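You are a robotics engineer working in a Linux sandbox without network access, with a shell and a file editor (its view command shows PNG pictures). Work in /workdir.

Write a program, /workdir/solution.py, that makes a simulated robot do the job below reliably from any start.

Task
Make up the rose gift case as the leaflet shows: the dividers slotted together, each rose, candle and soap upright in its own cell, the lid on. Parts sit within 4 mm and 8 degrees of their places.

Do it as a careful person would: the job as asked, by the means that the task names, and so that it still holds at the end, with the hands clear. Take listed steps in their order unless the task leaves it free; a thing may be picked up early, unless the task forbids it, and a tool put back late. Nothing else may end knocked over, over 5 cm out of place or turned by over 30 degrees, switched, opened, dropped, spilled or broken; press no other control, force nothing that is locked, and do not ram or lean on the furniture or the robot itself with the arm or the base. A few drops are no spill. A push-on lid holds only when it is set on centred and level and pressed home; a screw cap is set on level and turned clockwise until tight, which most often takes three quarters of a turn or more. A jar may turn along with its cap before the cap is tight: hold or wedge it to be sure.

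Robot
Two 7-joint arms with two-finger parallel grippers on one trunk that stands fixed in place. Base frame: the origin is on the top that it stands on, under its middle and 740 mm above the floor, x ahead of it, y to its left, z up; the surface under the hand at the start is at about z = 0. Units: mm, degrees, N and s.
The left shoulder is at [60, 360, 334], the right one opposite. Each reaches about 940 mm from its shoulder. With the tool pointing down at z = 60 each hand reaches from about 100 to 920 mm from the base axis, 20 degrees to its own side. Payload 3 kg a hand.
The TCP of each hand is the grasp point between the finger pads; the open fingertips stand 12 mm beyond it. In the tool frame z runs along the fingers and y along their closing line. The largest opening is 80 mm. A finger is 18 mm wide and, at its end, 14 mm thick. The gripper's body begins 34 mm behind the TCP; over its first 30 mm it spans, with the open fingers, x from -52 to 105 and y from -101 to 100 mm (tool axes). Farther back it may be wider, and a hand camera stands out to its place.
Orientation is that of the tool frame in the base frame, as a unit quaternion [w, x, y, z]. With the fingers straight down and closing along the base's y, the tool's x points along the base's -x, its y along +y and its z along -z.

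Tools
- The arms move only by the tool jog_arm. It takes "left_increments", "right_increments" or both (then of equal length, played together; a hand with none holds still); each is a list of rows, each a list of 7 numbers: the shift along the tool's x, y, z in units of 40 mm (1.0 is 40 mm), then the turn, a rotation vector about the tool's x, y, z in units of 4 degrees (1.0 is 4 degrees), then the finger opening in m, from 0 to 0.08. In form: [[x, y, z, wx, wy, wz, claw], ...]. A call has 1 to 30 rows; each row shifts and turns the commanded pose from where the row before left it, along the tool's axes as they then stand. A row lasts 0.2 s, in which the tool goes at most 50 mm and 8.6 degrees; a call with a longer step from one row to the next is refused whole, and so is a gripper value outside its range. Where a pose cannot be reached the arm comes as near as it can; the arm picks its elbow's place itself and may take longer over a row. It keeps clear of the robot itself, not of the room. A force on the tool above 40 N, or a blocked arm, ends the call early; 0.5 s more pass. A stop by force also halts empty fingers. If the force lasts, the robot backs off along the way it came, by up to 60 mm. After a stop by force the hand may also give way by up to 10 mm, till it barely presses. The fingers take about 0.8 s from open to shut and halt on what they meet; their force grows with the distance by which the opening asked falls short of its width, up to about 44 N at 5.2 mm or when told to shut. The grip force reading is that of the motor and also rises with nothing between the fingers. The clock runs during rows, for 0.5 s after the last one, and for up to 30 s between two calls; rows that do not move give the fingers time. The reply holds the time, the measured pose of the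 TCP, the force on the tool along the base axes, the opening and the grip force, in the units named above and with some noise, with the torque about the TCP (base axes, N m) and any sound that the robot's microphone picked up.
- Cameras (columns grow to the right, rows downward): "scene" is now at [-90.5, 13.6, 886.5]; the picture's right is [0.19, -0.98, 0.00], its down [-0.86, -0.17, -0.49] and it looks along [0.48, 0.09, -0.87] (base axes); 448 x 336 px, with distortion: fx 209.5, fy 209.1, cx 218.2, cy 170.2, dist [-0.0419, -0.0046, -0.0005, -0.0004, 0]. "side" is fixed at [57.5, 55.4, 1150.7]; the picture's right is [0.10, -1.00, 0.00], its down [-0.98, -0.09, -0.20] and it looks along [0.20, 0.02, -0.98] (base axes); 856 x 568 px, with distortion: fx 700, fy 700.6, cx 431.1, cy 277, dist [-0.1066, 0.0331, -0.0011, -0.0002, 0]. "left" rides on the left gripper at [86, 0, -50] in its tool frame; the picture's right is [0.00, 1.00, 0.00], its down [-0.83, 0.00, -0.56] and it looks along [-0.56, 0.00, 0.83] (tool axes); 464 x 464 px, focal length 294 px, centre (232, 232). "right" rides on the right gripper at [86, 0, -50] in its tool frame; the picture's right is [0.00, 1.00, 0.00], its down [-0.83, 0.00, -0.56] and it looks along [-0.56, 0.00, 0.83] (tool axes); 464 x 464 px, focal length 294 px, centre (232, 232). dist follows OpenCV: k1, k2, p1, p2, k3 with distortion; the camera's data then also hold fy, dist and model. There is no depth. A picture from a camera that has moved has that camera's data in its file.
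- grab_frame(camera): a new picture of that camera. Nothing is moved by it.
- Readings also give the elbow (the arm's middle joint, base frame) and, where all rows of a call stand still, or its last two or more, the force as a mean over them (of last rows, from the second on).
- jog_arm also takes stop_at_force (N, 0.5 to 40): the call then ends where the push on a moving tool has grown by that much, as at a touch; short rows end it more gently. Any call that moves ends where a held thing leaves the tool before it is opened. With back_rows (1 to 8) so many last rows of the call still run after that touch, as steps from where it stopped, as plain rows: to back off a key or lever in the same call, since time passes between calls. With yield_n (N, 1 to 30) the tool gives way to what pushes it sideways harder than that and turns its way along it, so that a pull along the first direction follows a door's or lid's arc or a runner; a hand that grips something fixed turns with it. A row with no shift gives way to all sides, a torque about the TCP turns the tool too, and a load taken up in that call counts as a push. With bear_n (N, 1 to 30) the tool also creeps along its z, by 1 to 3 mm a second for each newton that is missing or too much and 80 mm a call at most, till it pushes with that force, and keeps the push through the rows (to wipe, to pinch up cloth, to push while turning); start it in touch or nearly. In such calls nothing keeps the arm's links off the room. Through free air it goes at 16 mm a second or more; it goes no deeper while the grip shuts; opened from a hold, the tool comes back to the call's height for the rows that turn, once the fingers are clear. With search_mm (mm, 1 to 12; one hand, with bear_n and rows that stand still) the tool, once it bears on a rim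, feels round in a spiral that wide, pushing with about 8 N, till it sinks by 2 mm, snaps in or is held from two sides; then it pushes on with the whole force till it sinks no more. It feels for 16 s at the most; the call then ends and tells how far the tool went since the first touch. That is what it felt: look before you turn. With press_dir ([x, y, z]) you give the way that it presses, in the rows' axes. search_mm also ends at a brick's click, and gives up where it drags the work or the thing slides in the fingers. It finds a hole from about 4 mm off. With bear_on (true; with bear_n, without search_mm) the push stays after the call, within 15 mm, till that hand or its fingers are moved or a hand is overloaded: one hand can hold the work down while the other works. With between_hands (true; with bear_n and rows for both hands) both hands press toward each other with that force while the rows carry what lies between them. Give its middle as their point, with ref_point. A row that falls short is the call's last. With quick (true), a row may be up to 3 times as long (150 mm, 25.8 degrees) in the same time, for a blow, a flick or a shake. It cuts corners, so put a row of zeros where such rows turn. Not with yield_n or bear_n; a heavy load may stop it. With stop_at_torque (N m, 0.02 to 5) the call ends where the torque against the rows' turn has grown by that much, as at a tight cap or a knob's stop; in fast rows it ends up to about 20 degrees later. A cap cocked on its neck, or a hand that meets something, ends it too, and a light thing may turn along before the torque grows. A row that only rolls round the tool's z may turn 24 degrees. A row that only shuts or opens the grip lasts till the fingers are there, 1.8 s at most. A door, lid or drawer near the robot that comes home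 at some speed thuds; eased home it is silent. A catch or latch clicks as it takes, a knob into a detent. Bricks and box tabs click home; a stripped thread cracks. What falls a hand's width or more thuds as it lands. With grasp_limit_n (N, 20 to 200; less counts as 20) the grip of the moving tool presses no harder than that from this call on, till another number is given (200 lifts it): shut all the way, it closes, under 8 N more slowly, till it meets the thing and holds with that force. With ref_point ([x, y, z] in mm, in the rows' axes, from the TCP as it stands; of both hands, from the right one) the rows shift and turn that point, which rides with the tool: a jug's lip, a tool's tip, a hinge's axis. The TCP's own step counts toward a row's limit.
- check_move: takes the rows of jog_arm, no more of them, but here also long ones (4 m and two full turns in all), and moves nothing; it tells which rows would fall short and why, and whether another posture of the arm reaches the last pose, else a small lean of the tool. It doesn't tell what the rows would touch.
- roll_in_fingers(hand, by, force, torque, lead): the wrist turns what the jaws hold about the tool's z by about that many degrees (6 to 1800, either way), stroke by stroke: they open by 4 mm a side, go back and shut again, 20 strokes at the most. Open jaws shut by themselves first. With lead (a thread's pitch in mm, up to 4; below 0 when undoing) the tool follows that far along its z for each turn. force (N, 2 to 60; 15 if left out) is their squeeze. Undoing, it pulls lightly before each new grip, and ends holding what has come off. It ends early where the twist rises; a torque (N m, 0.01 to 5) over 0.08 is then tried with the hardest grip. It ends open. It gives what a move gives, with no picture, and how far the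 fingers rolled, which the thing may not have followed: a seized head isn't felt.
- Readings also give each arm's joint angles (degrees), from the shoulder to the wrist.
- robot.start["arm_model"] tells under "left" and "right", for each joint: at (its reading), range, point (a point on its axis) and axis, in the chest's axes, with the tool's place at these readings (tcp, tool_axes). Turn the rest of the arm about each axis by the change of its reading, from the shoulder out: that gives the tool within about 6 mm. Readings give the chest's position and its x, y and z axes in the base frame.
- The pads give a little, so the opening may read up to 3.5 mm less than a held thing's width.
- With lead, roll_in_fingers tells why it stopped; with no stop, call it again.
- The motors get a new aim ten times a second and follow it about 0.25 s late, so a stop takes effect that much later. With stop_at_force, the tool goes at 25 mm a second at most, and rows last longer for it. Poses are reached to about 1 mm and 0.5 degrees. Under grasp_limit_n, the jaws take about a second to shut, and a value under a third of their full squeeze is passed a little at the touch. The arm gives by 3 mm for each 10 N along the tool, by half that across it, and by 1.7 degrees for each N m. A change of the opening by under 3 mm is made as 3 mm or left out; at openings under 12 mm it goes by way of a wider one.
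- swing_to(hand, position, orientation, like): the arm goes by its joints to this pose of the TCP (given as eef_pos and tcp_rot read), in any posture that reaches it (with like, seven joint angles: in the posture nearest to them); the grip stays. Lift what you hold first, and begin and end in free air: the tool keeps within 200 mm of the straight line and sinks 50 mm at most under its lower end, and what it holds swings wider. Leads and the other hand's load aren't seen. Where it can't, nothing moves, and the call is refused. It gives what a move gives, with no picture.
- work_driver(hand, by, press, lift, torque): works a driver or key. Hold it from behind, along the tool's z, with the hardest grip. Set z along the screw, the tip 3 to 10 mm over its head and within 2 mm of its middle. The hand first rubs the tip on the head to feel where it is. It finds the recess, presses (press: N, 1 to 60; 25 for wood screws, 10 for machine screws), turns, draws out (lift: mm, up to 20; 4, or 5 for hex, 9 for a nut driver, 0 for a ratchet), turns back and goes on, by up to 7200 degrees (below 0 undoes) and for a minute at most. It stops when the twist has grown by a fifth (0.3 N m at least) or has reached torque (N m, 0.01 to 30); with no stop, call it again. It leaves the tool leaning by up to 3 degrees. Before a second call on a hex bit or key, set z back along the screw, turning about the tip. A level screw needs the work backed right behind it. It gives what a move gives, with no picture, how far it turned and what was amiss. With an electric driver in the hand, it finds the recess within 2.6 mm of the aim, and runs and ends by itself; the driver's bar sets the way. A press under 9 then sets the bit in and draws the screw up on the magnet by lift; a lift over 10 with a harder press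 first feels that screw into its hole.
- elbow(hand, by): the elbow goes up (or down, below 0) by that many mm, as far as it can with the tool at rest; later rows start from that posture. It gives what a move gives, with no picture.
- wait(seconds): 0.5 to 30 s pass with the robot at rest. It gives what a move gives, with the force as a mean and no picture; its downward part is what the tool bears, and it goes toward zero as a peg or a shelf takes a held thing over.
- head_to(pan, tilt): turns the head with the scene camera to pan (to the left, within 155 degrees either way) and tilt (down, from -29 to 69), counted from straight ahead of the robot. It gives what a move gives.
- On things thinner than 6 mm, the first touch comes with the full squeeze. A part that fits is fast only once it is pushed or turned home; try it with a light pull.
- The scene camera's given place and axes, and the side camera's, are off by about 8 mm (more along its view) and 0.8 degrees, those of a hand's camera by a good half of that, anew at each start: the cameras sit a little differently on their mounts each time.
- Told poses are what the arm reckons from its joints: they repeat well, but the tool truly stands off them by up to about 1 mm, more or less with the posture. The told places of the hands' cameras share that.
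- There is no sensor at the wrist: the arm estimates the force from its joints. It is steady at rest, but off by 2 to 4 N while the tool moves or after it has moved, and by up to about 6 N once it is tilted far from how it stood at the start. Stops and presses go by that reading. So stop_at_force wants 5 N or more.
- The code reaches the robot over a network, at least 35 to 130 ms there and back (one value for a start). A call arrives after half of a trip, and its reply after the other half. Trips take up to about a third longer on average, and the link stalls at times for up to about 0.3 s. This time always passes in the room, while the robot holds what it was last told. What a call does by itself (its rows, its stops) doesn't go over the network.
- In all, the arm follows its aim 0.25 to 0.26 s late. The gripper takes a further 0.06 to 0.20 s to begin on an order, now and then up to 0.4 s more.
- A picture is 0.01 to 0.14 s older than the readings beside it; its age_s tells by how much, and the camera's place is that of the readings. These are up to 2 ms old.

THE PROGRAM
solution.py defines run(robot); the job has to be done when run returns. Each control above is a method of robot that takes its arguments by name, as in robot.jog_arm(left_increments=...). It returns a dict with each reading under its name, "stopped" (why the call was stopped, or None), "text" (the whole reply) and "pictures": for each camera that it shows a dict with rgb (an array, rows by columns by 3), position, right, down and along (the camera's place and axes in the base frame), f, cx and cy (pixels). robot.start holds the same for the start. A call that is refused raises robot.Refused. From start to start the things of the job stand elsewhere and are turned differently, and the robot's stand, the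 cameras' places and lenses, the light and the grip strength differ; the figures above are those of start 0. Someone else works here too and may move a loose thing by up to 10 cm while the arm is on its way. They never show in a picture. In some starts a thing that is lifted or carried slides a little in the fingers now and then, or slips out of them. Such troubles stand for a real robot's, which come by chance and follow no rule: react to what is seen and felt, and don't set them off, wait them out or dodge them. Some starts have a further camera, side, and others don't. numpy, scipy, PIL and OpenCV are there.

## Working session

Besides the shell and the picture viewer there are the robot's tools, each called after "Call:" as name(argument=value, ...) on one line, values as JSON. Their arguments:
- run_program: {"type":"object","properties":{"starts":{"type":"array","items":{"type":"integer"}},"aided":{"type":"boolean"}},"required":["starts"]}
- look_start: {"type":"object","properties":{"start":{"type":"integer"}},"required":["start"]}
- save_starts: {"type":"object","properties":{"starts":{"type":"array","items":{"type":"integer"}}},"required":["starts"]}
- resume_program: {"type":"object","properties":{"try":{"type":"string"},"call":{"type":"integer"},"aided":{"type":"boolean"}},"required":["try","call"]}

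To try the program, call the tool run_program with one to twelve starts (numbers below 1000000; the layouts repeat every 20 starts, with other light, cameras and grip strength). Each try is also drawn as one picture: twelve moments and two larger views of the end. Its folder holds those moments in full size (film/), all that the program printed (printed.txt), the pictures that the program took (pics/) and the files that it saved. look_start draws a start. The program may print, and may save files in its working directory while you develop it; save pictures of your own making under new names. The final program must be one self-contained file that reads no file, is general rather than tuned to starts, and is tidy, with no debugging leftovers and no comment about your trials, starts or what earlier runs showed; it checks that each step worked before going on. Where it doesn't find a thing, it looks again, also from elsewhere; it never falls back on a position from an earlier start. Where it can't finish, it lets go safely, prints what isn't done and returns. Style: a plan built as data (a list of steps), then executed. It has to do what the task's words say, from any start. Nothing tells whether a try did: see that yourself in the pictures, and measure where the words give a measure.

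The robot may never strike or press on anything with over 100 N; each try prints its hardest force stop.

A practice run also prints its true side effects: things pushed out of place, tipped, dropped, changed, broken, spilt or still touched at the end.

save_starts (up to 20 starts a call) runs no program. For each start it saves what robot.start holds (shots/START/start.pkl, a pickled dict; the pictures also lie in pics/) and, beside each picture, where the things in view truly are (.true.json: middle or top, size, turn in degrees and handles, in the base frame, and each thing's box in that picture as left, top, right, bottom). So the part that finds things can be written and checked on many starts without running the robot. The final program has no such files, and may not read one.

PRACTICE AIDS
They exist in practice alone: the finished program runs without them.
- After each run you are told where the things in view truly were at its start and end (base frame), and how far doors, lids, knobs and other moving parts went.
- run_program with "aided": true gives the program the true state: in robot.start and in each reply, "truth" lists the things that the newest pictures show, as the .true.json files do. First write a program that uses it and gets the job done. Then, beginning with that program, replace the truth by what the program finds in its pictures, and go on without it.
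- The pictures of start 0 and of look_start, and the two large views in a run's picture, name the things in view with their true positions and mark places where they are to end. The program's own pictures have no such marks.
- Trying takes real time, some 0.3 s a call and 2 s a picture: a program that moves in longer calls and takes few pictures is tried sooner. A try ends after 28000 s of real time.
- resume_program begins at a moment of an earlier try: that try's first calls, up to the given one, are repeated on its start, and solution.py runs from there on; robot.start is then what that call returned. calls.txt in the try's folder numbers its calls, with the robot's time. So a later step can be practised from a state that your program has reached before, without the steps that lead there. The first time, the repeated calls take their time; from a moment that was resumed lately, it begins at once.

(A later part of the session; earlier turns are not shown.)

View /workdir/v/b.png

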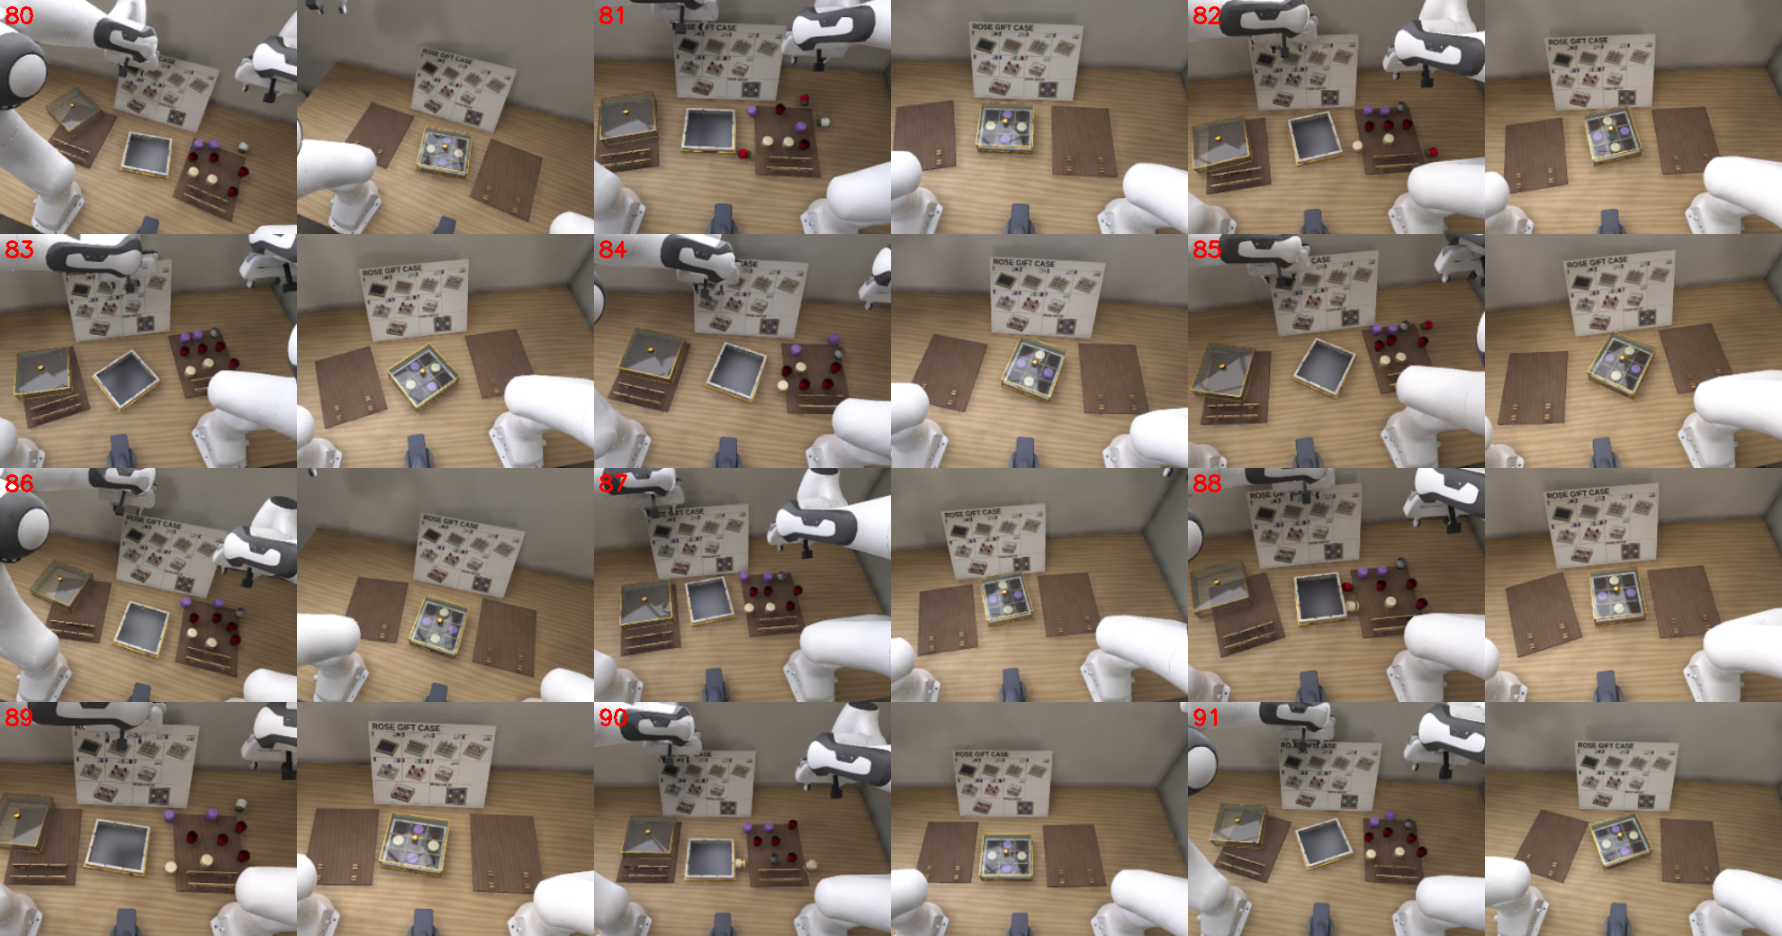

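View /workdir/runs/034_start86/film.png

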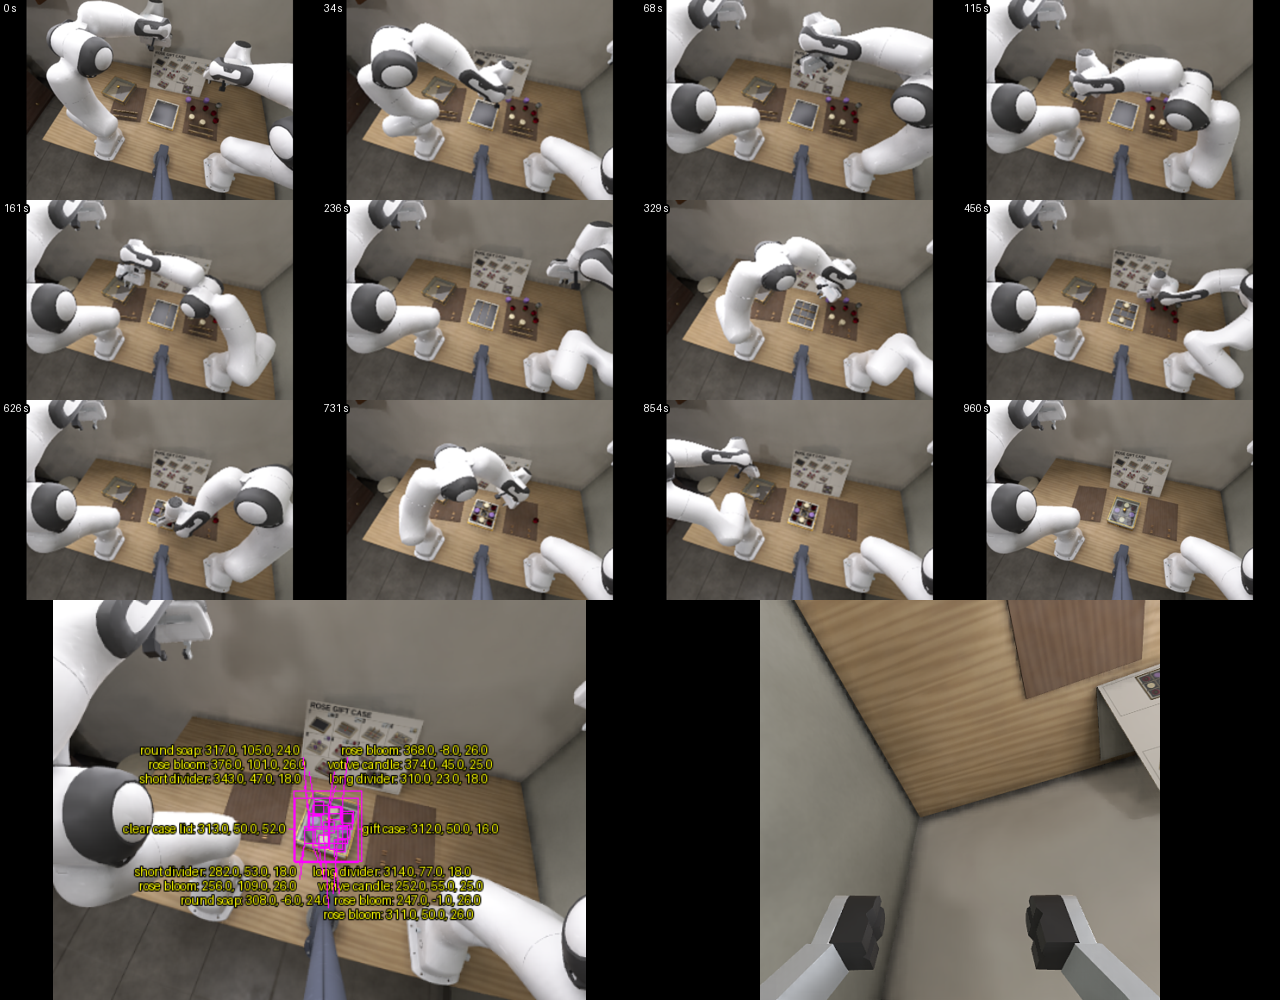

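Call:
run_program(starts=[92,93,94,95,96,97,98,99,74,75,76,77])

```text
start 92: the program ran to its end; ended at 987 s after 779 calls; force stops 0; side effects: none; picture: runs/035_start92/film.png
truly, at the start (base frame, mm): gift case middle [356.0, -48.0, 16.0], turned -2.0 degrees; long divider middle [206.0, 247.0, 21.0], turned -77.0 degrees; short divider middle [230.0, -330.0, 21.0], turned -90.0 degrees; long divider middle [245.0, 256.0, 21.0], turned -77.0 degrees; short divider middle [270.0, -330.0, 21.0], turned -90.0 degrees; votive candle middle [330.0, -252.0, 28.0], turned -90.0 degrees; votive candle middle [330.0, -330.0, 28.0], turned -90.0 degrees; rose bloom middle [337.0, -394.0, 29.0], turned 93.0 degrees; rose bloom middle [403.0, -252.0, 29.0], turned -90.0 degrees; rose bloom middle [403.0, -330.0, 29.0], turned -90.0 degrees; rose bloom middle [403.0, -408.0, 29.0], turned -90.0 degrees; round soap middle [491.0, -212.0, 27.0], turned -160.0 degrees; round soap middle [499.0, -358.0, 27.0], turned -65.0 degrees; rose bloom middle [482.0, -432.0, 29.0], turned 93.0 degrees; clear case lid middle [373.0, 360.0, 48.0], turned 102.0 degrees; gift case leaflet middle [638.0, -34.0, 133.0], turned -89.0 degrees
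truly, at the end (base frame, mm): gift case middle [356.0, -48.0, 16.0], turned -2.0 degrees; long divider middle [357.0, -20.0, 18.0], turned 178.0 degrees; short divider middle [386.0, -48.0, 18.0], turned -92.0 degrees; long divider middle [355.0, -75.0, 18.0], turned -2.0 degrees; short divider middle [326.0, -47.0, 18.0], turned -92.0 degrees; votive candle middle [295.0, -46.0, 25.0], turned -155.0 degrees; votive candle middle [417.0, -51.0, 25.0], turned -59.0 degrees; rose bloom middle [418.0, 5.0, 26.0], turned 134.0 degrees; rose bloom middle [292.0, -102.0, 26.0], turned -170.0 degrees; rose bloom middle [297.0, 9.0, 26.0], turned -69.0 degrees; rose bloom middle [414.0, -105.0, 26.0], turned 24.0 degrees; round soap middle [359.0, 6.0, 24.0], turned -166.0 degrees; round soap middle [354.0, -102.0, 24.0], turned 20.0 degrees; rose bloom middle [356.0, -47.0, 26.0], turned 148.0 degrees; clear case lid middle [355.0, -47.0, 52.0], turned -2.0 degrees
red rose at (-1, -1): the left arm stopped in row 10 (left hand): the held thing left the tool; the commanded pose is now the measured one
The gift case is made up.

start 93: the program ran to its end; ended at 707 s after 408 calls; force stops 0; side effects: none; picture: runs/035_start93/film.png
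truly, at the start (base frame, mm): gift case middle [234.0, 5.0, 16.0], turned 104.0 degrees; long divider middle [165.0, 296.0, 21.0], turned -89.0 degrees; short divider middle [174.0, -301.0, 21.0], turned -86.0 degrees; long divider middle [205.0, 297.0, 21.0], turned -89.0 degrees; short divider middle [214.0, -299.0, 21.0], turned -86.0 degrees; votive candle middle [269.0, -217.0, 28.0], turned -86.0 degrees; votive candle middle [260.0, -297.0, 28.0], turned -60.0 degrees; rose bloom middle [280.0, -372.0, 29.0], turned -86.0 degrees; rose bloom middle [329.0, -134.0, 18.0], turned -174.0 degrees; rose bloom middle [339.0, -271.0, 29.0], turned 52.0 degrees; rose bloom middle [355.0, -440.0, 18.0], turned 1.0 degrees; round soap middle [414.0, -206.0, 27.0], turned -86.0 degrees; round soap middle [464.0, -283.0, 24.0], turned -91.0 degrees; rose bloom middle [346.0, -348.0, 29.0], turned -128.0 degrees; clear case lid middle [375.0, 386.0, 47.0], turned 53.0 degrees; gift case leaflet middle [589.0, 10.0, 133.0], turned -91.0 degrees
truly, at the end (base frame, mm): gift case middle [234.0, 5.0, 16.0], turned 104.0 degrees; long divider middle [165.0, 296.0, 21.0], turned -89.0 degrees; short divider middle [174.0, -301.0, 21.0], turned -86.0 degrees; long divider middle [205.0, 297.0, 21.0], turned -89.0 degrees; short divider middle [214.0, -299.0, 21.0], turned -86.0 degrees; votive candle middle [269.0, -217.0, 28.0], turned -86.0 degrees; votive candle middle [260.0, -297.0, 28.0], turned -60.0 degrees; rose bloom middle [280.0, -372.0, 29.0], turned -86.0 degrees; rose bloom middle [329.0, -134.0, 18.0], turned -174.0 degrees; rose bloom middle [339.0, -271.0, 29.0], turned 52.0 degrees; rose bloom middle [355.0, -440.0, 18.0], turned 1.0 degrees; round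 soap middle [414.0, -206.0, 27.0], turned -86.0 degrees; round soap middle [464.0, -283.0, 24.0], turned -91.0 degrees; rose bloom middle [346.0, -348.0, 29.0], turned -128.0 degrees; clear case lid middle [375.0, 386.0, 47.0], turned 53.0 degrees
first look: the case is not to be seen
first look: the case is not to be seen
first look: the case is not to be seen
Not done: long divider at (0, 0.5), long divider at (0, -0.5), short divider at (0.5, 0), short divider at (-0.5, 0), candle at (1, 0), candle at (-1, 0), soap at (0, 1), soap at (0, -1), white rose at (0, 0), red rose at (1, 1), red rose at (1, -1), red rose at (-1, 1), red rose at (-1, -1), lid

start 94: the program ran to its end; ended at 1035 s after 797 calls; force stops 0; side effects: none; picture: runs/035_start94/film.png
truly, at the start (base frame, mm): gift case middle [388.0, 103.0, 16.0], turned -15.0 degrees; long divider middle [227.0, 374.0, 21.0], turned -82.0 degrees; short divider middle [218.0, -258.0, 21.0], turned -74.0 degrees; long divider middle [267.0, 380.0, 21.0], turned -82.0 degrees; short divider middle [256.0, -247.0, 21.0], turned -74.0 degrees; votive candle middle [292.0, -155.0, 28.0], turned -74.0 degrees; votive candle middle [343.0, -257.0, 28.0], turned -13.0 degrees; rose bloom middle [334.0, -386.0, 18.0], turned 158.0 degrees; rose bloom middle [345.0, -107.0, 29.0], turned -97.0 degrees; rose bloom middle [409.0, -242.0, 29.0], turned 95.0 degrees; rose bloom middle [408.0, -321.0, 29.0], turned -3.0 degrees; round soap middle [432.0, -115.0, 27.0], turned -74.0 degrees; round soap middle [454.0, -190.0, 27.0], turned -74.0 degrees; rose bloom middle [502.0, -243.0, 29.0], turned -84.0 degrees; clear case lid middle [488.0, 456.0, 46.0], turned -81.0 degrees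; gift case leaflet middle [635.0, 55.0, 133.0], turned -90.0 degrees
truly, at the end (base frame, mm): gift case middle [381.0, 99.0, 16.0], turned -15.0 degrees; long divider middle [387.0, 125.0, 18.0], turned 165.0 degrees; short divider middle [410.0, 90.0, 18.0], turned -105.0 degrees; long divider middle [373.0, 72.0, 18.0], turned -15.0 degrees; short divider middle [351.0, 107.0, 18.0], turned -105.0 degrees; votive candle middle [440.0, 83.0, 25.0], turned -71.0 degrees; votive candle middle [322.0, 114.0, 25.0], turned -46.0 degrees; rose bloom middle [453.0, 137.0, 26.0], turned -13.0 degrees; rose bloom middle [426.0, 30.0, 26.0], turned -93.0 degrees; rose bloom middle [308.0, 61.0, 26.0], turned 62.0 degrees; rose bloom middle [336.0, 168.0, 26.0], turned -1.0 degrees; round soap middle [395.0, 153.0, 24.0], turned -92.0 degrees; round soap middle [366.0, 46.0, 24.0], turned -61.0 degrees; rose bloom middle [379.0, 99.0, 26.0], turned -12.0 degrees; clear case lid middle [380.0, 98.0, 52.0], turned 165.0 degrees
The gift case is made up.

start 95: the program ran to its end; ended at 1210 s after 959 calls; force stops 0; side effects: none; picture: runs/035_start95/film.png
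truly, at the start (base frame, mm): gift case middle [321.0, 4.0, 16.0], turned 5.0 degrees; long divider middle [199.0, 275.0, 21.0], turned -90.0 degrees; short divider middle [216.0, -359.0, 21.0], turned -91.0 degrees; long divider middle [239.0, 274.0, 21.0], turned -90.0 degrees; short divider middle [256.0, -360.0, 21.0], turned -91.0 degrees; votive candle middle [325.0, -246.0, 28.0], turned -121.0 degrees; votive candle middle [315.0, -361.0, 28.0], turned -91.0 degrees; rose bloom middle [325.0, -437.0, 29.0], turned 82.0 degrees; rose bloom middle [387.0, -254.0, 29.0], turned 14.0 degrees; rose bloom middle [388.0, -363.0, 29.0], turned -91.0 degrees; rose bloom middle [387.0, -441.0, 29.0], turned -91.0 degrees; round soap middle [470.0, -248.0, 27.0], turned -71.0 degrees; round soap middle [461.0, -364.0, 27.0], turned -91.0 degrees; rose bloom middle [460.0, -442.0, 29.0], turned -91.0 degrees; clear case lid middle [403.0, 359.0, 47.0], turned 151.0 degrees; gift case leaflet middle [622.0, -75.0, 133.0], turned -91.0 degrees
truly, at the end (base frame, mm): gift case middle [321.0, 4.0, 16.0], turned 5.0 degrees; long divider middle [324.0, -23.0, 18.0], turned 5.0 degrees; short divider middle [291.0, 1.0, 18.0], turned -85.0 degrees; long divider middle [319.0, 31.0, 18.0], turned 5.0 degrees; short divider middle [352.0, 7.0, 18.0], turned -85.0 degrees; votive candle middle [383.0, 10.0, 25.0], turned -97.0 degrees; votive candle middle [260.0, -2.0, 25.0], turned -149.0 degrees; rose bloom middle [265.0, -57.0, 26.0], turned -108.0 degrees; rose bloom middle [376.0, 65.0, 26.0], turned 38.0 degrees; rose bloom middle [387.0, -46.0, 26.0], turned -38.0 degrees; rose bloom middle [255.0, 53.0, 26.0], turned 92.0 degrees; round soap middle [326.0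, -51.0, 24.0], turned -6.0 degrees; round soap middle [316.0, 59.0, 24.0], turned -95.0 degrees; rose bloom middle [321.0, 3.0, 26.0], turned -44.0 degrees; clear case lid middle [321.0, 4.0, 52.0], turned 5.0 degrees
soap at (0, 1): the soap is not where it was
soap at (0, 1): the right arm stopped in row 10 (right hand): the held thing left the tool; the commanded pose is now the measured one
soap at (0, -1): the right arm stopped in row 6 (right hand): the held thing left the tool; the commanded pose is now the measured one
The gift case is made up.

start 96: the program ran to its end; ended at 1141 s after 832 calls; force stops 0; side effects: none; picture: runs/035_start96/film.png
truly, at the start (base frame, mm): gift case middle [350.0, 55.0, 16.0], turned -90.0 degrees; long divider middle [200.0, 296.0, 21.0], turned -84.0 degrees; short divider middle [228.0, -248.0, 21.0], turned -86.0 degrees; long divider middle [240.0, 300.0, 21.0], turned -84.0 degrees; short divider middle [268.0, -245.0, 21.0], turned -86.0 degrees; votive candle middle [327.0, -150.0, 28.0], turned 104.0 degrees; votive candle middle [328.0, -240.0, 28.0], turned -86.0 degrees; rose bloom middle [334.0, -318.0, 29.0], turned -86.0 degrees; rose bloom middle [387.0, -119.0, 29.0], turned -131.0 degrees; rose bloom middle [433.0, -195.0, 29.0], turned -153.0 degrees; rose bloom middle [439.0, -289.0, 29.0], turned -51.0 degrees; round soap middle [475.0, -97.0, 24.0], turned 146.0 degrees; round soap middle [497.0, -229.0, 27.0], turned 4.0 degrees; rose bloom middle [515.0, -377.0, 18.0], turned -132.0 degrees; clear case lid middle [366.0, 296.0, 48.0], turned 7.0 degrees; gift case leaflet middle [635.0, 55.0, 133.0], turned -90.0 degrees
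truly, at the end (base frame, mm): gift case middle [350.0, 55.0, 16.0], turned -90.0 degrees; long divider middle [322.0, 55.0, 18.0], turned -90.0 degrees; short divider middle [350.0, 25.0, 18.0], turned 0.0 degrees; long divider middle [377.0, 55.0, 18.0], turned -90.0 degrees; short divider middle [349.0, 86.0, 18.0], turned -180.0 degrees; votive candle middle [352.0, -6.0, 25.0], turned 161.0 degrees; votive candle middle [350.0, 116.0, 25.0], turned -105.0 degrees; rose bloom middle [406.0, -6.0, 26.0], turned -59.0 degrees; rose bloom middle [295.0, -7.0, 26.0], turned -132.0 degrees; rose bloom middle [294.0, 116.0, 26.0], turned -134.0 degrees; rose bloom middle [405.0, 116.0, 26.0], turned -18.0 degrees; round soap middle [405.0, 55.0, 24.0], turned -168.0 degrees; round soap middle [295.0, 56.0, 24.0], turned 38.0 degrees; rose bloom middle [350.0, 55.0, 26.0], turned -1.0 degrees; clear case lid middle [350.0, 55.0, 52.0], turned 90.0 degrees
candle at (1, 0): the candle is off its place
The gift case is made up.

start 97: the program ran to its end; ended at 1168 s after 889 calls; force stops 0; side effects: none; picture: runs/035_start97/film.png
truly, at the start (base frame, mm): gift case middle [376.0, 54.0, 16.0], turned -83.0 degrees; long divider middle [214.0, 305.0, 21.0], turned -74.0 degrees; short divider middle [230.0, -230.0, 21.0], turned -90.0 degrees; long divider middle [252.0, 316.0, 21.0], turned -74.0 degrees; short divider middle [270.0, -230.0, 21.0], turned -90.0 degrees; votive candle middle [419.0, -94.0, 24.0], turned 6.0 degrees; votive candle middle [330.0, -230.0, 28.0], turned -90.0 degrees; rose bloom middle [341.0, -332.0, 29.0], turned -37.0 degrees; rose bloom middle [403.0, -152.0, 29.0], turned -90.0 degrees; rose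 bloom middle [403.0, -230.0, 29.0], turned -90.0 degrees; rose bloom middle [488.0, -294.0, 29.0], turned -179.0 degrees; round soap middle [492.0, -141.0, 27.0], turned 121.0 degrees; round soap middle [497.0, -221.0, 27.0], turned -118.0 degrees; rose bloom middle [471.0, -382.0, 18.0], turned -1.0 degrees; clear case lid middle [387.0, 354.0, 48.0], turned -74.0 degrees; gift case leaflet middle [633.0, 46.0, 133.0], turned -90.0 degrees
truly, at the end (base frame, mm): gift case middle [376.0, 54.0, 16.0], turned -83.0 degrees; long divider middle [403.0, 57.0, 18.0], turned 97.0 degrees; short divider middle [379.0, 23.0, 18.0], turned 7.0 degrees; long divider middle [348.0, 50.0, 18.0], turned -83.0 degrees; short divider middle [372.0, 84.0, 18.0], turned -173.0 degrees; votive candle middle [385.0, -9.0, 25.0], turned 71.0 degrees; votive candle middle [369.0, 113.0, 25.0], turned -70.0 degrees; rose bloom middle [438.0, 0.0, 26.0], turned -2.0 degrees; rose bloom middle [424.0, 121.0, 26.0], turned -73.0 degrees; rose bloom middle [329.0, -14.0, 26.0], turned -70.0 degrees; rose bloom middle [314.0, 107.0, 26.0], turned -139.0 degrees; round soap middle [322.0, 47.0, 24.0], turned 146.0 degrees; round soap middle [431.0, 59.0, 24.0], turned -67.0 degrees; rose bloom middle [377.0, 54.0, 26.0], turned -4.0 degrees; clear case lid middle [376.0, 53.0, 52.0], turned -83.0 degrees
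long divider at (0, -0.5): the right arm stopped in row 4 (right hand): the held thing left the tool; the commanded pose is now the measured one
soap at (0, -1): the right arm stopped in row 4 (right hand): the held thing left the tool; the commanded pose is now the measured one
white rose at (0, 0): the right arm stopped in row 4 (right hand): the held thing left the tool; the commanded pose is now the measured one
The gift case is made up.

start 98: the program ran to its end; ended at 1120 s after 868 calls; force stops 0; side effects: none; picture: runs/035_start98/film.png
truly, at the start (base frame, mm): gift case middle [259.0, 66.0, 16.0], turned -158.0 degrees; long divider middle [219.0, 448.0, 21.0], turned -104.0 degrees; short divider middle [208.0, -219.0, 21.0], turned -95.0 degrees; long divider middle [258.0, 438.0, 21.0], turned -104.0 degrees; short divider middle [248.0, -222.0, 21.0], turned -95.0 degrees; votive candle middle [326.0, -132.0, 28.0], turned 3.0 degrees; votive candle middle [310.0, -209.0, 28.0], turned -5.0 degrees; rose bloom middle [289.0, -298.0, 29.0], turned -20.0 degrees; rose bloom middle [400.0, -75.0, 18.0], turned -9.0 degrees; rose bloom middle [380.0, -233.0, 29.0], turned -95.0 degrees; rose bloom middle [361.0, -388.0, 18.0], turned 171.0 degrees; round soap middle [471.0, -129.0, 27.0], turned 99.0 degrees; round soap middle [468.0, -243.0, 27.0], turned -76.0 degrees; rose bloom middle [447.0, -316.0, 29.0], turned -95.0 degrees; clear case lid middle [393.0, 403.0, 48.0], turned -104.0 degrees; gift case leaflet middle [622.0, 34.0, 133.0], turned -90.0 degrees
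truly, at the end (base frame, mm): gift case middle [259.0, 66.0, 16.0], turned -158.0 degrees; long divider middle [269.0, 41.0, 18.0], turned -158.0 degrees; short divider middle [230.0, 55.0, 18.0], turned 113.0 degrees; long divider middle [249.0, 92.0, 18.0], turned -158.0 degrees; short divider middle [287.0, 78.0, 18.0], turned 113.0 degrees; votive candle middle [204.0, 43.0, 25.0], turned -136.0 degrees; votive candle middle [316.0, 89.0, 25.0], turned -62.0 degrees; rose bloom middle [337.0, 39.0, 26.0], turned -32.0 degrees; rose bloom middle [223.0, -7.0, 26.0], turned 113.0 degrees; rose bloom middle [295.0, 139.0, 26.0], turned -120.0 degrees; rose bloom middle [181.0, 91.0, 26.0], turned 173.0 degrees; round soap middle [238.0, 116.0, 24.0], turned 164.0 degrees; round soap middle [280.0, 15.0, 24.0], turned -41.0 degrees; rose bloom middle [259.0, 65.0, 26.0], turned -30.0 degrees; clear case lid middle [259.0, 66.0, 52.0], turned -158.0 degrees
red rose at (1, -1): the red rose is off its place
The gift case is made up.

start 99: the program ran to its end; ended at 1406 s after 1078 calls; force stops 0; side effects: none; picture: runs/035_start99/film.png
truly, at the start (base frame, mm): gift case middle [332.0, 98.0, 16.0], turned 71.0 degrees; long divider middle [225.0, 416.0, 21.0], turned -94.0 degrees; short divider middle [230.0, -230.0, 21.0], turned -90.0 degrees; long divider middle [265.0, 413.0, 21.0], turned -94.0 degrees; short divider middle [270.0, -230.0, 21.0], turned -90.0 degrees; votive candle middle [342.0, -142.0, 28.0], turned 99.0 degrees; votive candle middle [345.0, -231.0, 28.0], turned 8.0 degrees; rose bloom middle [314.0, -318.0, 29.0], turned -146.0 degrees; rose bloom middle [403.0, -152.0, 29.0], turned -90.0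 degrees; rose bloom middle [403.0, -230.0, 29.0], turned -90.0 degrees; rose bloom middle [403.0, -308.0, 29.0], turned -90.0 degrees; round soap middle [494.0, -141.0, 27.0], turned -36.0 degrees; round soap middle [485.0, -240.0, 27.0], turned 17.0 degrees; rose bloom middle [549.0, -338.0, 18.0], turned -41.0 degrees; clear case lid middle [433.0, 461.0, 47.0], turned -83.0 degrees; gift case leaflet middle [635.0, 55.0, 133.0], turned -90.0 degrees
truly, at the end (base frame, mm): gift case middle [331.0, 98.0, 16.0], turned 71.0 degrees; long divider middle [357.0, 88.0, 18.0], turned -109.0 degrees; short divider middle [321.0, 69.0, 18.0], turned 161.0 degrees; long divider middle [305.0, 107.0, 18.0], turned 71.0 degrees; short divider middle [341.0, 127.0, 18.0], turned 161.0 degrees; votive candle middle [310.0, 40.0, 25.0], turned 98.0 degrees; votive candle middle [350.0, 156.0, 25.0], turned 10.0 degrees; rose bloom middle [364.0, 23.0, 26.0], turned -139.0 degrees; rose bloom middle [298.0, 173.0, 26.0], turned -91.0 degrees; rose bloom middle [406.0, 138.0, 26.0], turned -96.0 degrees; rose bloom middle [261.0, 58.0, 26.0], turned 179.0 degrees; round soap middle [279.0, 116.0, 24.0], turned -38.0 degrees; round soap middle [382.0, 80.0, 24.0], turned 39.0 degrees; rose bloom middle [330.0, 98.0, 26.0], turned -59.0 degrees; clear case lid middle [332.0, 98.0, 52.0], turned -109.0 degrees
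candle at (1, 0): the candle is off its place
soap at (0, -1): the soap is off its place
soap at (0, -1): the soap is off its place
soap at (0, -1): the left arm stopped in row 4 (left hand): the held thing left the tool; the commanded pose is now the measured one
The gift case is made up.

start 74: the program ran to its end; ended at 1046 s after 790 calls; force stops 0; side effects: none; picture: runs/035_start74/film.png
truly, at the start (base frame, mm): gift case middle [388.0, 103.0, 16.0], turned -15.0 degrees; long divider middle [227.0, 374.0, 21.0], turned -82.0 degrees; short divider middle [218.0, -258.0, 21.0], turned -74.0 degrees; long divider middle [267.0, 380.0, 21.0], turned -82.0 degrees; short divider middle [256.0, -247.0, 21.0], turned -74.0 degrees; votive candle middle [292.0, -155.0, 28.0], turned -74.0 degrees; votive candle middle [343.0, -257.0, 28.0], turned -13.0 degrees; rose bloom middle [334.0, -386.0, 18.0], turned 158.0 degrees; rose bloom middle [345.0, -107.0, 29.0], turned -97.0 degrees; rose bloom middle [409.0, -242.0, 29.0], turned 95.0 degrees; rose bloom middle [408.0, -321.0, 29.0], turned -3.0 degrees; round soap middle [432.0, -115.0, 27.0], turned -74.0 degrees; round soap middle [454.0, -190.0, 27.0], turned -74.0 degrees; rose bloom middle [502.0, -243.0, 29.0], turned -84.0 degrees; clear case lid middle [488.0, 456.0, 46.0], turned -81.0 degrees; gift case leaflet middle [635.0, 55.0, 133.0], turned -90.0 degrees
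truly, at the end (base frame, mm): gift case middle [388.0, 103.0, 16.0], turned -15.0 degrees; long divider middle [395.0, 130.0, 18.0], turned 165.0 degrees; short divider middle [418.0, 96.0, 18.0], turned -105.0 degrees; long divider middle [381.0, 77.0, 18.0], turned -15.0 degrees; short divider middle [359.0, 110.0, 18.0], turned -105.0 degrees; votive candle middle [447.0, 87.0, 25.0], turned -71.0 degrees; votive candle middle [330.0, 119.0, 25.0], turned -61.0 degrees; rose bloom middle [462.0, 141.0, 26.0], turned -49.0 degrees; rose bloom middle [433.0, 33.0, 26.0], turned -129.0 degrees; rose bloom middle [314.0, 66.0, 26.0], turned 98.0 degrees; rose bloom middle [344.0, 172.0, 26.0], turned -50.0 degrees; round soap middle [402.0, 157.0, 24.0], turned -92.0 degrees; round soap middle [374.0, 49.0, 24.0], turned -47.0 degrees; rose bloom middle [388.0, 103.0, 26.0], turned -73.0 degrees; clear case lid middle [389.0, 103.0, 52.0], turned 165.0 degrees
The gift case is made up.

start 75: the program ran to its end; ended at 1151 s after 911 calls; force stops 0; side effects: none; picture: runs/035_start75/film.png
truly, at the start (base frame, mm): gift case middle [321.0, 4.0, 16.0], turned 5.0 degrees; long divider middle [199.0, 275.0, 21.0], turned -90.0 degrees; short divider middle [216.0, -359.0, 21.0], turned -91.0 degrees; long divider middle [239.0, 275.0, 21.0], turned -90.0 degrees; short divider middle [256.0, -360.0, 21.0], turned -91.0 degrees; votive candle middle [325.0, -246.0, 28.0], turned -121.0 degrees; votive candle middle [316.0, -361.0, 28.0], turned -91.0 degrees; rose bloom middle [325.0, -437.0, 29.0], turned 82.0 degrees; rose bloom middle [387.0, -254.0, 29.0], turned 14.0 degrees; rose bloom middle [389.0, -363.0, 29.0],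 turned -91.0 degrees; rose bloom middle [387.0, -441.0, 29.0], turned -91.0 degrees; round soap middle [470.0, -248.0, 27.0], turned -71.0 degrees; round soap middle [462.0, -364.0, 27.0], turned -91.0 degrees; rose bloom middle [460.0, -442.0, 29.0], turned -91.0 degrees; clear case lid middle [403.0, 359.0, 47.0], turned 151.0 degrees; gift case trimmings board middle [346.0, -362.0, 9.0], turned -91.0 degrees
truly, at the end (base frame, mm): gift case middle [321.0, 4.0, 16.0], turned 5.0 degrees; long divider middle [324.0, -23.0, 18.0], turned 5.0 degrees; short divider middle [291.0, 1.0, 18.0], turned 95.0 degrees; long divider middle [319.0, 32.0, 18.0], turned 5.0 degrees; short divider middle [351.0, 8.0, 18.0], turned 95.0 degrees; votive candle middle [381.0, 10.0, 25.0], turned -98.0 degrees; votive candle middle [259.0, -2.0, 25.0], turned -102.0 degrees; rose bloom middle [255.0, 55.0, 26.0], turned 22.0 degrees; rose bloom middle [264.0, -55.0, 26.0], turned -29.0 degrees; rose bloom middle [376.0, 65.0, 26.0], turned -68.0 degrees; rose bloom middle [387.0, -45.0, 26.0], turned 14.0 degrees; round soap middle [316.0, 58.0, 24.0], turned -24.0 degrees; round soap middle [326.0, -51.0, 24.0], turned -43.0 degrees; rose bloom middle [320.0, 3.0, 26.0], turned -30.0 degrees; clear case lid middle [320.0, 5.0, 52.0], turned 5.0 degrees
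candle at (-1, 0): the left arm stopped in row 4 (left hand): the held thing left the tool; the commanded pose is now the measured one
red rose at (-1, 1): the red rose is not where it was
red rose at (-1, -1): the red rose is not where it was
The gift case is made up.

start 76: the program ran to its end; ended at 1098 s after 895 calls; force stops 0; side effects: none; picture: runs/035_start76/film.png
truly, at the start (base frame, mm): gift case middle [350.0, 55.0, 16.0], turned -90.0 degrees; long divider middle [200.0, 296.0, 21.0], turned -84.0 degrees; short divider middle [228.0, -248.0, 21.0], turned -86.0 degrees; long divider middle [240.0, 300.0, 21.0], turned -84.0 degrees; short divider middle [268.0, -245.0, 21.0], turned -86.0 degrees; votive candle middle [327.0, -150.0, 28.0], turned 104.0 degrees; votive candle middle [328.0, -240.0, 28.0], turned -86.0 degrees; rose bloom middle [334.0, -318.0, 29.0], turned -86.0 degrees; rose bloom middle [387.0, -119.0, 29.0], turned -131.0 degrees; rose bloom middle [433.0, -195.0, 29.0], turned -153.0 degrees; rose bloom middle [439.0, -289.0, 29.0], turned -51.0 degrees; round soap middle [475.0, -97.0, 24.0], turned 146.0 degrees; round soap middle [496.0, -229.0, 27.0], turned 4.0 degrees; rose bloom middle [514.0, -378.0, 18.0], turned -132.0 degrees; clear case lid middle [366.0, 296.0, 48.0], turned 7.0 degrees; gift case leaflet middle [635.0, 55.0, 133.0], turned -90.0 degrees
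truly, at the end (base frame, mm): gift case middle [350.0, 55.0, 16.0], turned -90.0 degrees; long divider middle [323.0, 55.0, 18.0], turned -90.0 degrees; short divider middle [351.0, 25.0, 18.0], turned 0.0 degrees; long divider middle [378.0, 55.0, 18.0], turned -90.0 degrees; short divider middle [350.0, 85.0, 18.0], turned 180.0 degrees; votive candle middle [349.0, -6.0, 25.0], turned 160.0 degrees; votive candle middle [351.0, 117.0, 25.0], turned 23.0 degrees; rose bloom middle [405.0, -5.0, 26.0], turned -58.0 degrees; rose bloom middle [295.0, -6.0, 26.0], turned -83.0 degrees; rose bloom middle [405.0, 115.0, 26.0], turned -90.0 degrees; rose bloom middle [295.0, 116.0, 26.0], turned -49.0 degrees; round soap middle [404.0, 53.0, 24.0], turned 146.0 degrees; round soap middle [295.0, 56.0, 24.0], turned 42.0 degrees; rose bloom middle [349.0, 55.0, 26.0], turned -11.0 degrees; clear case lid middle [349.0, 56.0, 52.0], turned 90.0 degrees
red rose at (1, 1): the red rose is not where it was
lid: the left arm stopped in row 4 (left hand): the held thing left the tool; the commanded pose is now the measured one
The gift case is made up.

start 77: the program ran to its end; ended at 1158 s after 926 calls; force stops 0; side effects: none; picture: runs/035_start77/film.png
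truly, at the start (base frame, mm): gift case middle [376.0, 53.0, 16.0], turned -83.0 degrees; long divider middle [214.0, 305.0, 21.0], turned -74.0 degrees; short divider middle [230.0, -230.0, 21.0], turned -90.0 degrees; long divider middle [252.0, 316.0, 21.0], turned -74.0 degrees; short divider middle [270.0, -230.0, 21.0], turned -90.0 degrees; votive candle middle [419.0, -94.0, 24.0], turned 6.0 degrees; votive candle middle [330.0, -230.0, 28.0], turned -90.0 degrees; rose bloom middle [341.0, -332.0, 29.0], turned -37.0 degrees; rose bloom middle [403.0, -152.0, 29.0], turned -90.0 degrees; rose bloom middle [403.0, -230.0, 29.0], turned -90.0 degrees; rose bloom middle [488.0, -294.0, 29.0], turned -179.0 degrees; round soap middle [492.0, -141.0, 27.0], turned 120.0 degrees; round soap middle [497.0, -221.0, 27.0], turned -118.0 degrees; rose bloom middle [470.0, -383.0, 18.0], turned -1.0 degrees; clear case lid middle [387.0, 354.0, 48.0], turned -74.0 degrees; gift case trimmings board middle [360.0, -230.0, 9.0], turned -90.0 degrees
truly, at the end (base frame, mm): gift case middle [376.0, 53.0, 16.0], turned -83.0 degrees; long divider middle [403.0, 57.0, 18.0], turned -83.0 degrees; short divider middle [379.0, 24.0, 18.0], turned -173.0 degrees; long divider middle [349.0, 50.0, 18.0], turned -83.0 degrees; short divider middle [372.0, 83.0, 18.0], turned 7.0 degrees; votive candle middle [383.0, -6.0, 25.0], turned 69.0 degrees; votive candle middle [370.0, 114.0, 25.0], turned -71.0 degrees; rose bloom middle [329.0, -13.0, 26.0], turned -87.0 degrees; rose bloom middle [438.0, -1.0, 26.0], turned -156.0 degrees; rose bloom middle [423.0, 122.0, 26.0], turned -56.0 degrees; rose bloom middle [313.0, 105.0, 26.0], turned -140.0 degrees; round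 soap middle [321.0, 47.0, 24.0], turned 146.0 degrees; round soap middle [431.0, 60.0, 24.0], turned -94.0 degrees; rose bloom middle [375.0, 52.0, 26.0], turned -4.0 degrees; clear case lid middle [375.0, 53.0, 52.0], turned -83.0 degrees
candle at (-1, 0): the candle is off its place
candle at (-1, 0): the left arm fell short by 506 mm and 108 degrees
candle at (-1, 0): the fingers did not shut on the candle
red rose at (1, -1): the red rose is off its place
The gift case is made up.
```

```bash
cd /workdir; ls runs/035_start93/pics | head -30; ls runs/035_start93/pics | wc -l; head -30 runs/035_start93/calls.txt | cut -c1-250; cat dev.py; cat mont.py
```

```text
000_left.json
000_left.png
000_right.json
000_right.png
000_scene.json
000_scene.png
000_side.json
000_side.png
012_left.json
012_left.png
016_left.json
016_left.png
021_left.json
021_left.png
026_left.json
026_left.png
030_left.json
030_left.png
036_left.json
036_left.png
045_left.json
045_left.png
051_left.json
051_left.png
059_left.json
059_left.png
063_left.json
063_left.png
068_left.json
068_left.png
170
1 1.4 s jog_arm
2 2.8 s jog_arm
3 4.1 s swing_to
4 5.5 s swing_to
5 7.3 s swing_to
6 8.8 s swing_to
7 10.3 s swing_to
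8 11.6 s swing_to
9 12.7 s wait
10 12.7 s grab_frame
11 13.1 s check_move
12 15.3 s jog_arm
13 16.3 s wait
14 16.4 s grab_frame
15 16.7 s check_move
16 18.7 s jog_arm
17 19.8 s wait
18 19.8 s grab_frame
19 21.5 s check_move
20 23.2 s jog_arm
21 24.3 s wait
22 24.3 s grab_frame
23 24.8 s check_move
24 26.3 s jog_arm
25 27.4 s wait
26 27.5 s grab_frame
27 29.1 s swing_to
28 30.6 s swing_to
29 31.9 s swing_to
30 33.0 s wait
import pickle,glob,time,sys
for f in("a_geom","b_motion","c_parts","d_vision","d2_fallen","e_scene"): exec(open(f'src/{f}.py').read())
from mont import mont
np.set_printoptions(linewidth=200,suppress=True,precision=2)
def LOG(*a): pass
class FA:
    def __init__(s): s.lens=np.zeros(6);s.cast=np.zeros(2)
def load(r):
    D=pickle.load(open(r,'rb'));A={'left':FA(),'right':FA()};V={'left':[],'right':[]}
    for d in D['data']:
        a=A[d['hand']];a.tool=d['tool'];a.width=d['width'];v=View(d['pic'],a);v.tag=d['tag'];v.raw=d['pic']['rgb'];V[d['hand']].append(v)
    T={}
    for t in D['truth']: T.setdefault(t['name'],[]).append(t)
    return A,V,T
def tagged(V,*t): return [v for v in V if v.tag in t]
RUNS=sorted(glob.glob('runs/00[56]*/data.pkl'))
def dots(im,v,P,c=(0,255,0),k=1):
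    for p in (v.project(P)+.5)*k-.5:
        if abs(p).max()<3000: cv2.circle(im,tuple((p*8).round().astype(int)),4,c,-1,shift=3)
def bgr(v,k=1): return cv2.resize(v.raw[...,::-1],None,fx=k,fy=k,interpolation=cv2.INTER_CUBIC)
def loadcal(r):
    cal=pickle.load(open('v/cal.pkl','rb'));A,V,T=load(r)
    for h in A:
        A[h].cast,A[h].lens,c=cal[r,h]
        for v in V[h]: v.refresh()
    return A,V,T,c
def crop(v,P,mm,size=300,pts=None):
    c=v.project(np.array(P,float));z=norm(v.eye-P);k=size/(mm*294/z)
    M=np.array([[k,0,size/2-k*c[0]],[0,k,size/2-k*c[1]]]);im=cv2.warpAffine(v.raw[...,::-1],M,(size,size),flags=cv2.INTER_CUBIC)
    if pts is not None:
        for p in (v.project(pts)-c)*k+size/2: cv2.circle(im,tuple((p*8).round().astype(int)),5,(0,255,0),-1,shift=3)
    return im
PAL=np.array([(90,160,210),(60,70,110),(160,255,255),(255,255,255),(200,150,130),(255,60,170),(0,0,255),(0,160,0),(0,140,255)],'u1')
def labcrop(v,P,mm,size=300,pts=None):
    raw=v.raw;v.raw=PAL[v.labels][...,::-1].copy();v.raw[v.free<.5]//=2;im=crop(v,P,mm,size,pts);v.raw=raw;return im
def rep(run):
    D=pickle.load(open(glob.glob(f'runs/{run}/data.pkl')[0],'rb'))
    class L(list):
        def __getitem__(s,k):
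            if isinstance(k,slice): return [s[i] for i in range(*k.indices(len(s)))]
            d=list.__getitem__(s,k)
            if 'v' not in d:
                a=FA();a.tool=d['tool'];a.width=d['width'];a.name=d['hand']
                last=[e for e in D['data'] if e['hand']==d['hand']][-1];a.lens=last['lens'];a.cast=last['cast']
                p=dict(d['pic']);p['rgb']=cv2.imdecode(p['rgb'],1);v=View(p,a);v.raw=p['rgb'];v.tag=d['tag'];v.truth=d['truth'] or [];v.things=[Thing(*t) for t in d['things']];v.held=d['held'];v.n=k;d['v']=v
            return d['v']
    return L(D['data'])
def solids(v,*k): return [t.points() for t in v.things if t.kind in k]
import cv2,numpy as np,glob,sys
def mont(fs,out='v/a.png',cols=4,scale=1,rot=False,lab=None):
    ims=[cv2.imread(f) if isinstance(f,str) else f for f in fs]
    ims=[cv2.rotate(i,cv2.ROTATE_180) if rot else i for i in ims]
    H,W=ims[0].shape[:2]
    ims=[cv2.resize(i,(int(W*scale),int(H*scale)),interpolation=cv2.INTER_AREA if scale<1 else cv2.INTER_CUBIC) for i in ims]
    for k,(i,f) in enumerate(zip(ims,fs)):
        t=lab[k] if lab else (f.split('/')[-1][:-4] if isinstance(f,str) else '')
        cv2.putText(i,t,(4,14),0,0.45,(255,255,0),1)
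    cols=min(cols,len(ims))
    ims+=[np.zeros_like(ims[0])]*(-len(ims)%cols)
    cv2.imwrite(out,np.vstack([np.hstack(ims[r:r+cols]) for r in range(0,len(ims),cols)]))
if __name__=='__main__':
    run=glob.glob(f'runs/{sys.argv[1]}*')[0]
    fs=[f for f in sorted(glob.glob(run+'/pics/*.png')) if '/000' not in f and 'scene' not in f and 'side' not in f]
    if len(sys.argv)>2:
        a,b=int(sys.argv[2]),int(sys.argv[3]); fs=[f for f in fs if a<=int(f.split('/')[-1].split('_')[0])<=b]
    mont(fs,rot=True,scale=float(sys.argv[4]) if len(sys.argv)>4 else 1,cols=int(sys.argv[5]) if len(sys.argv)>5 else 4)
```

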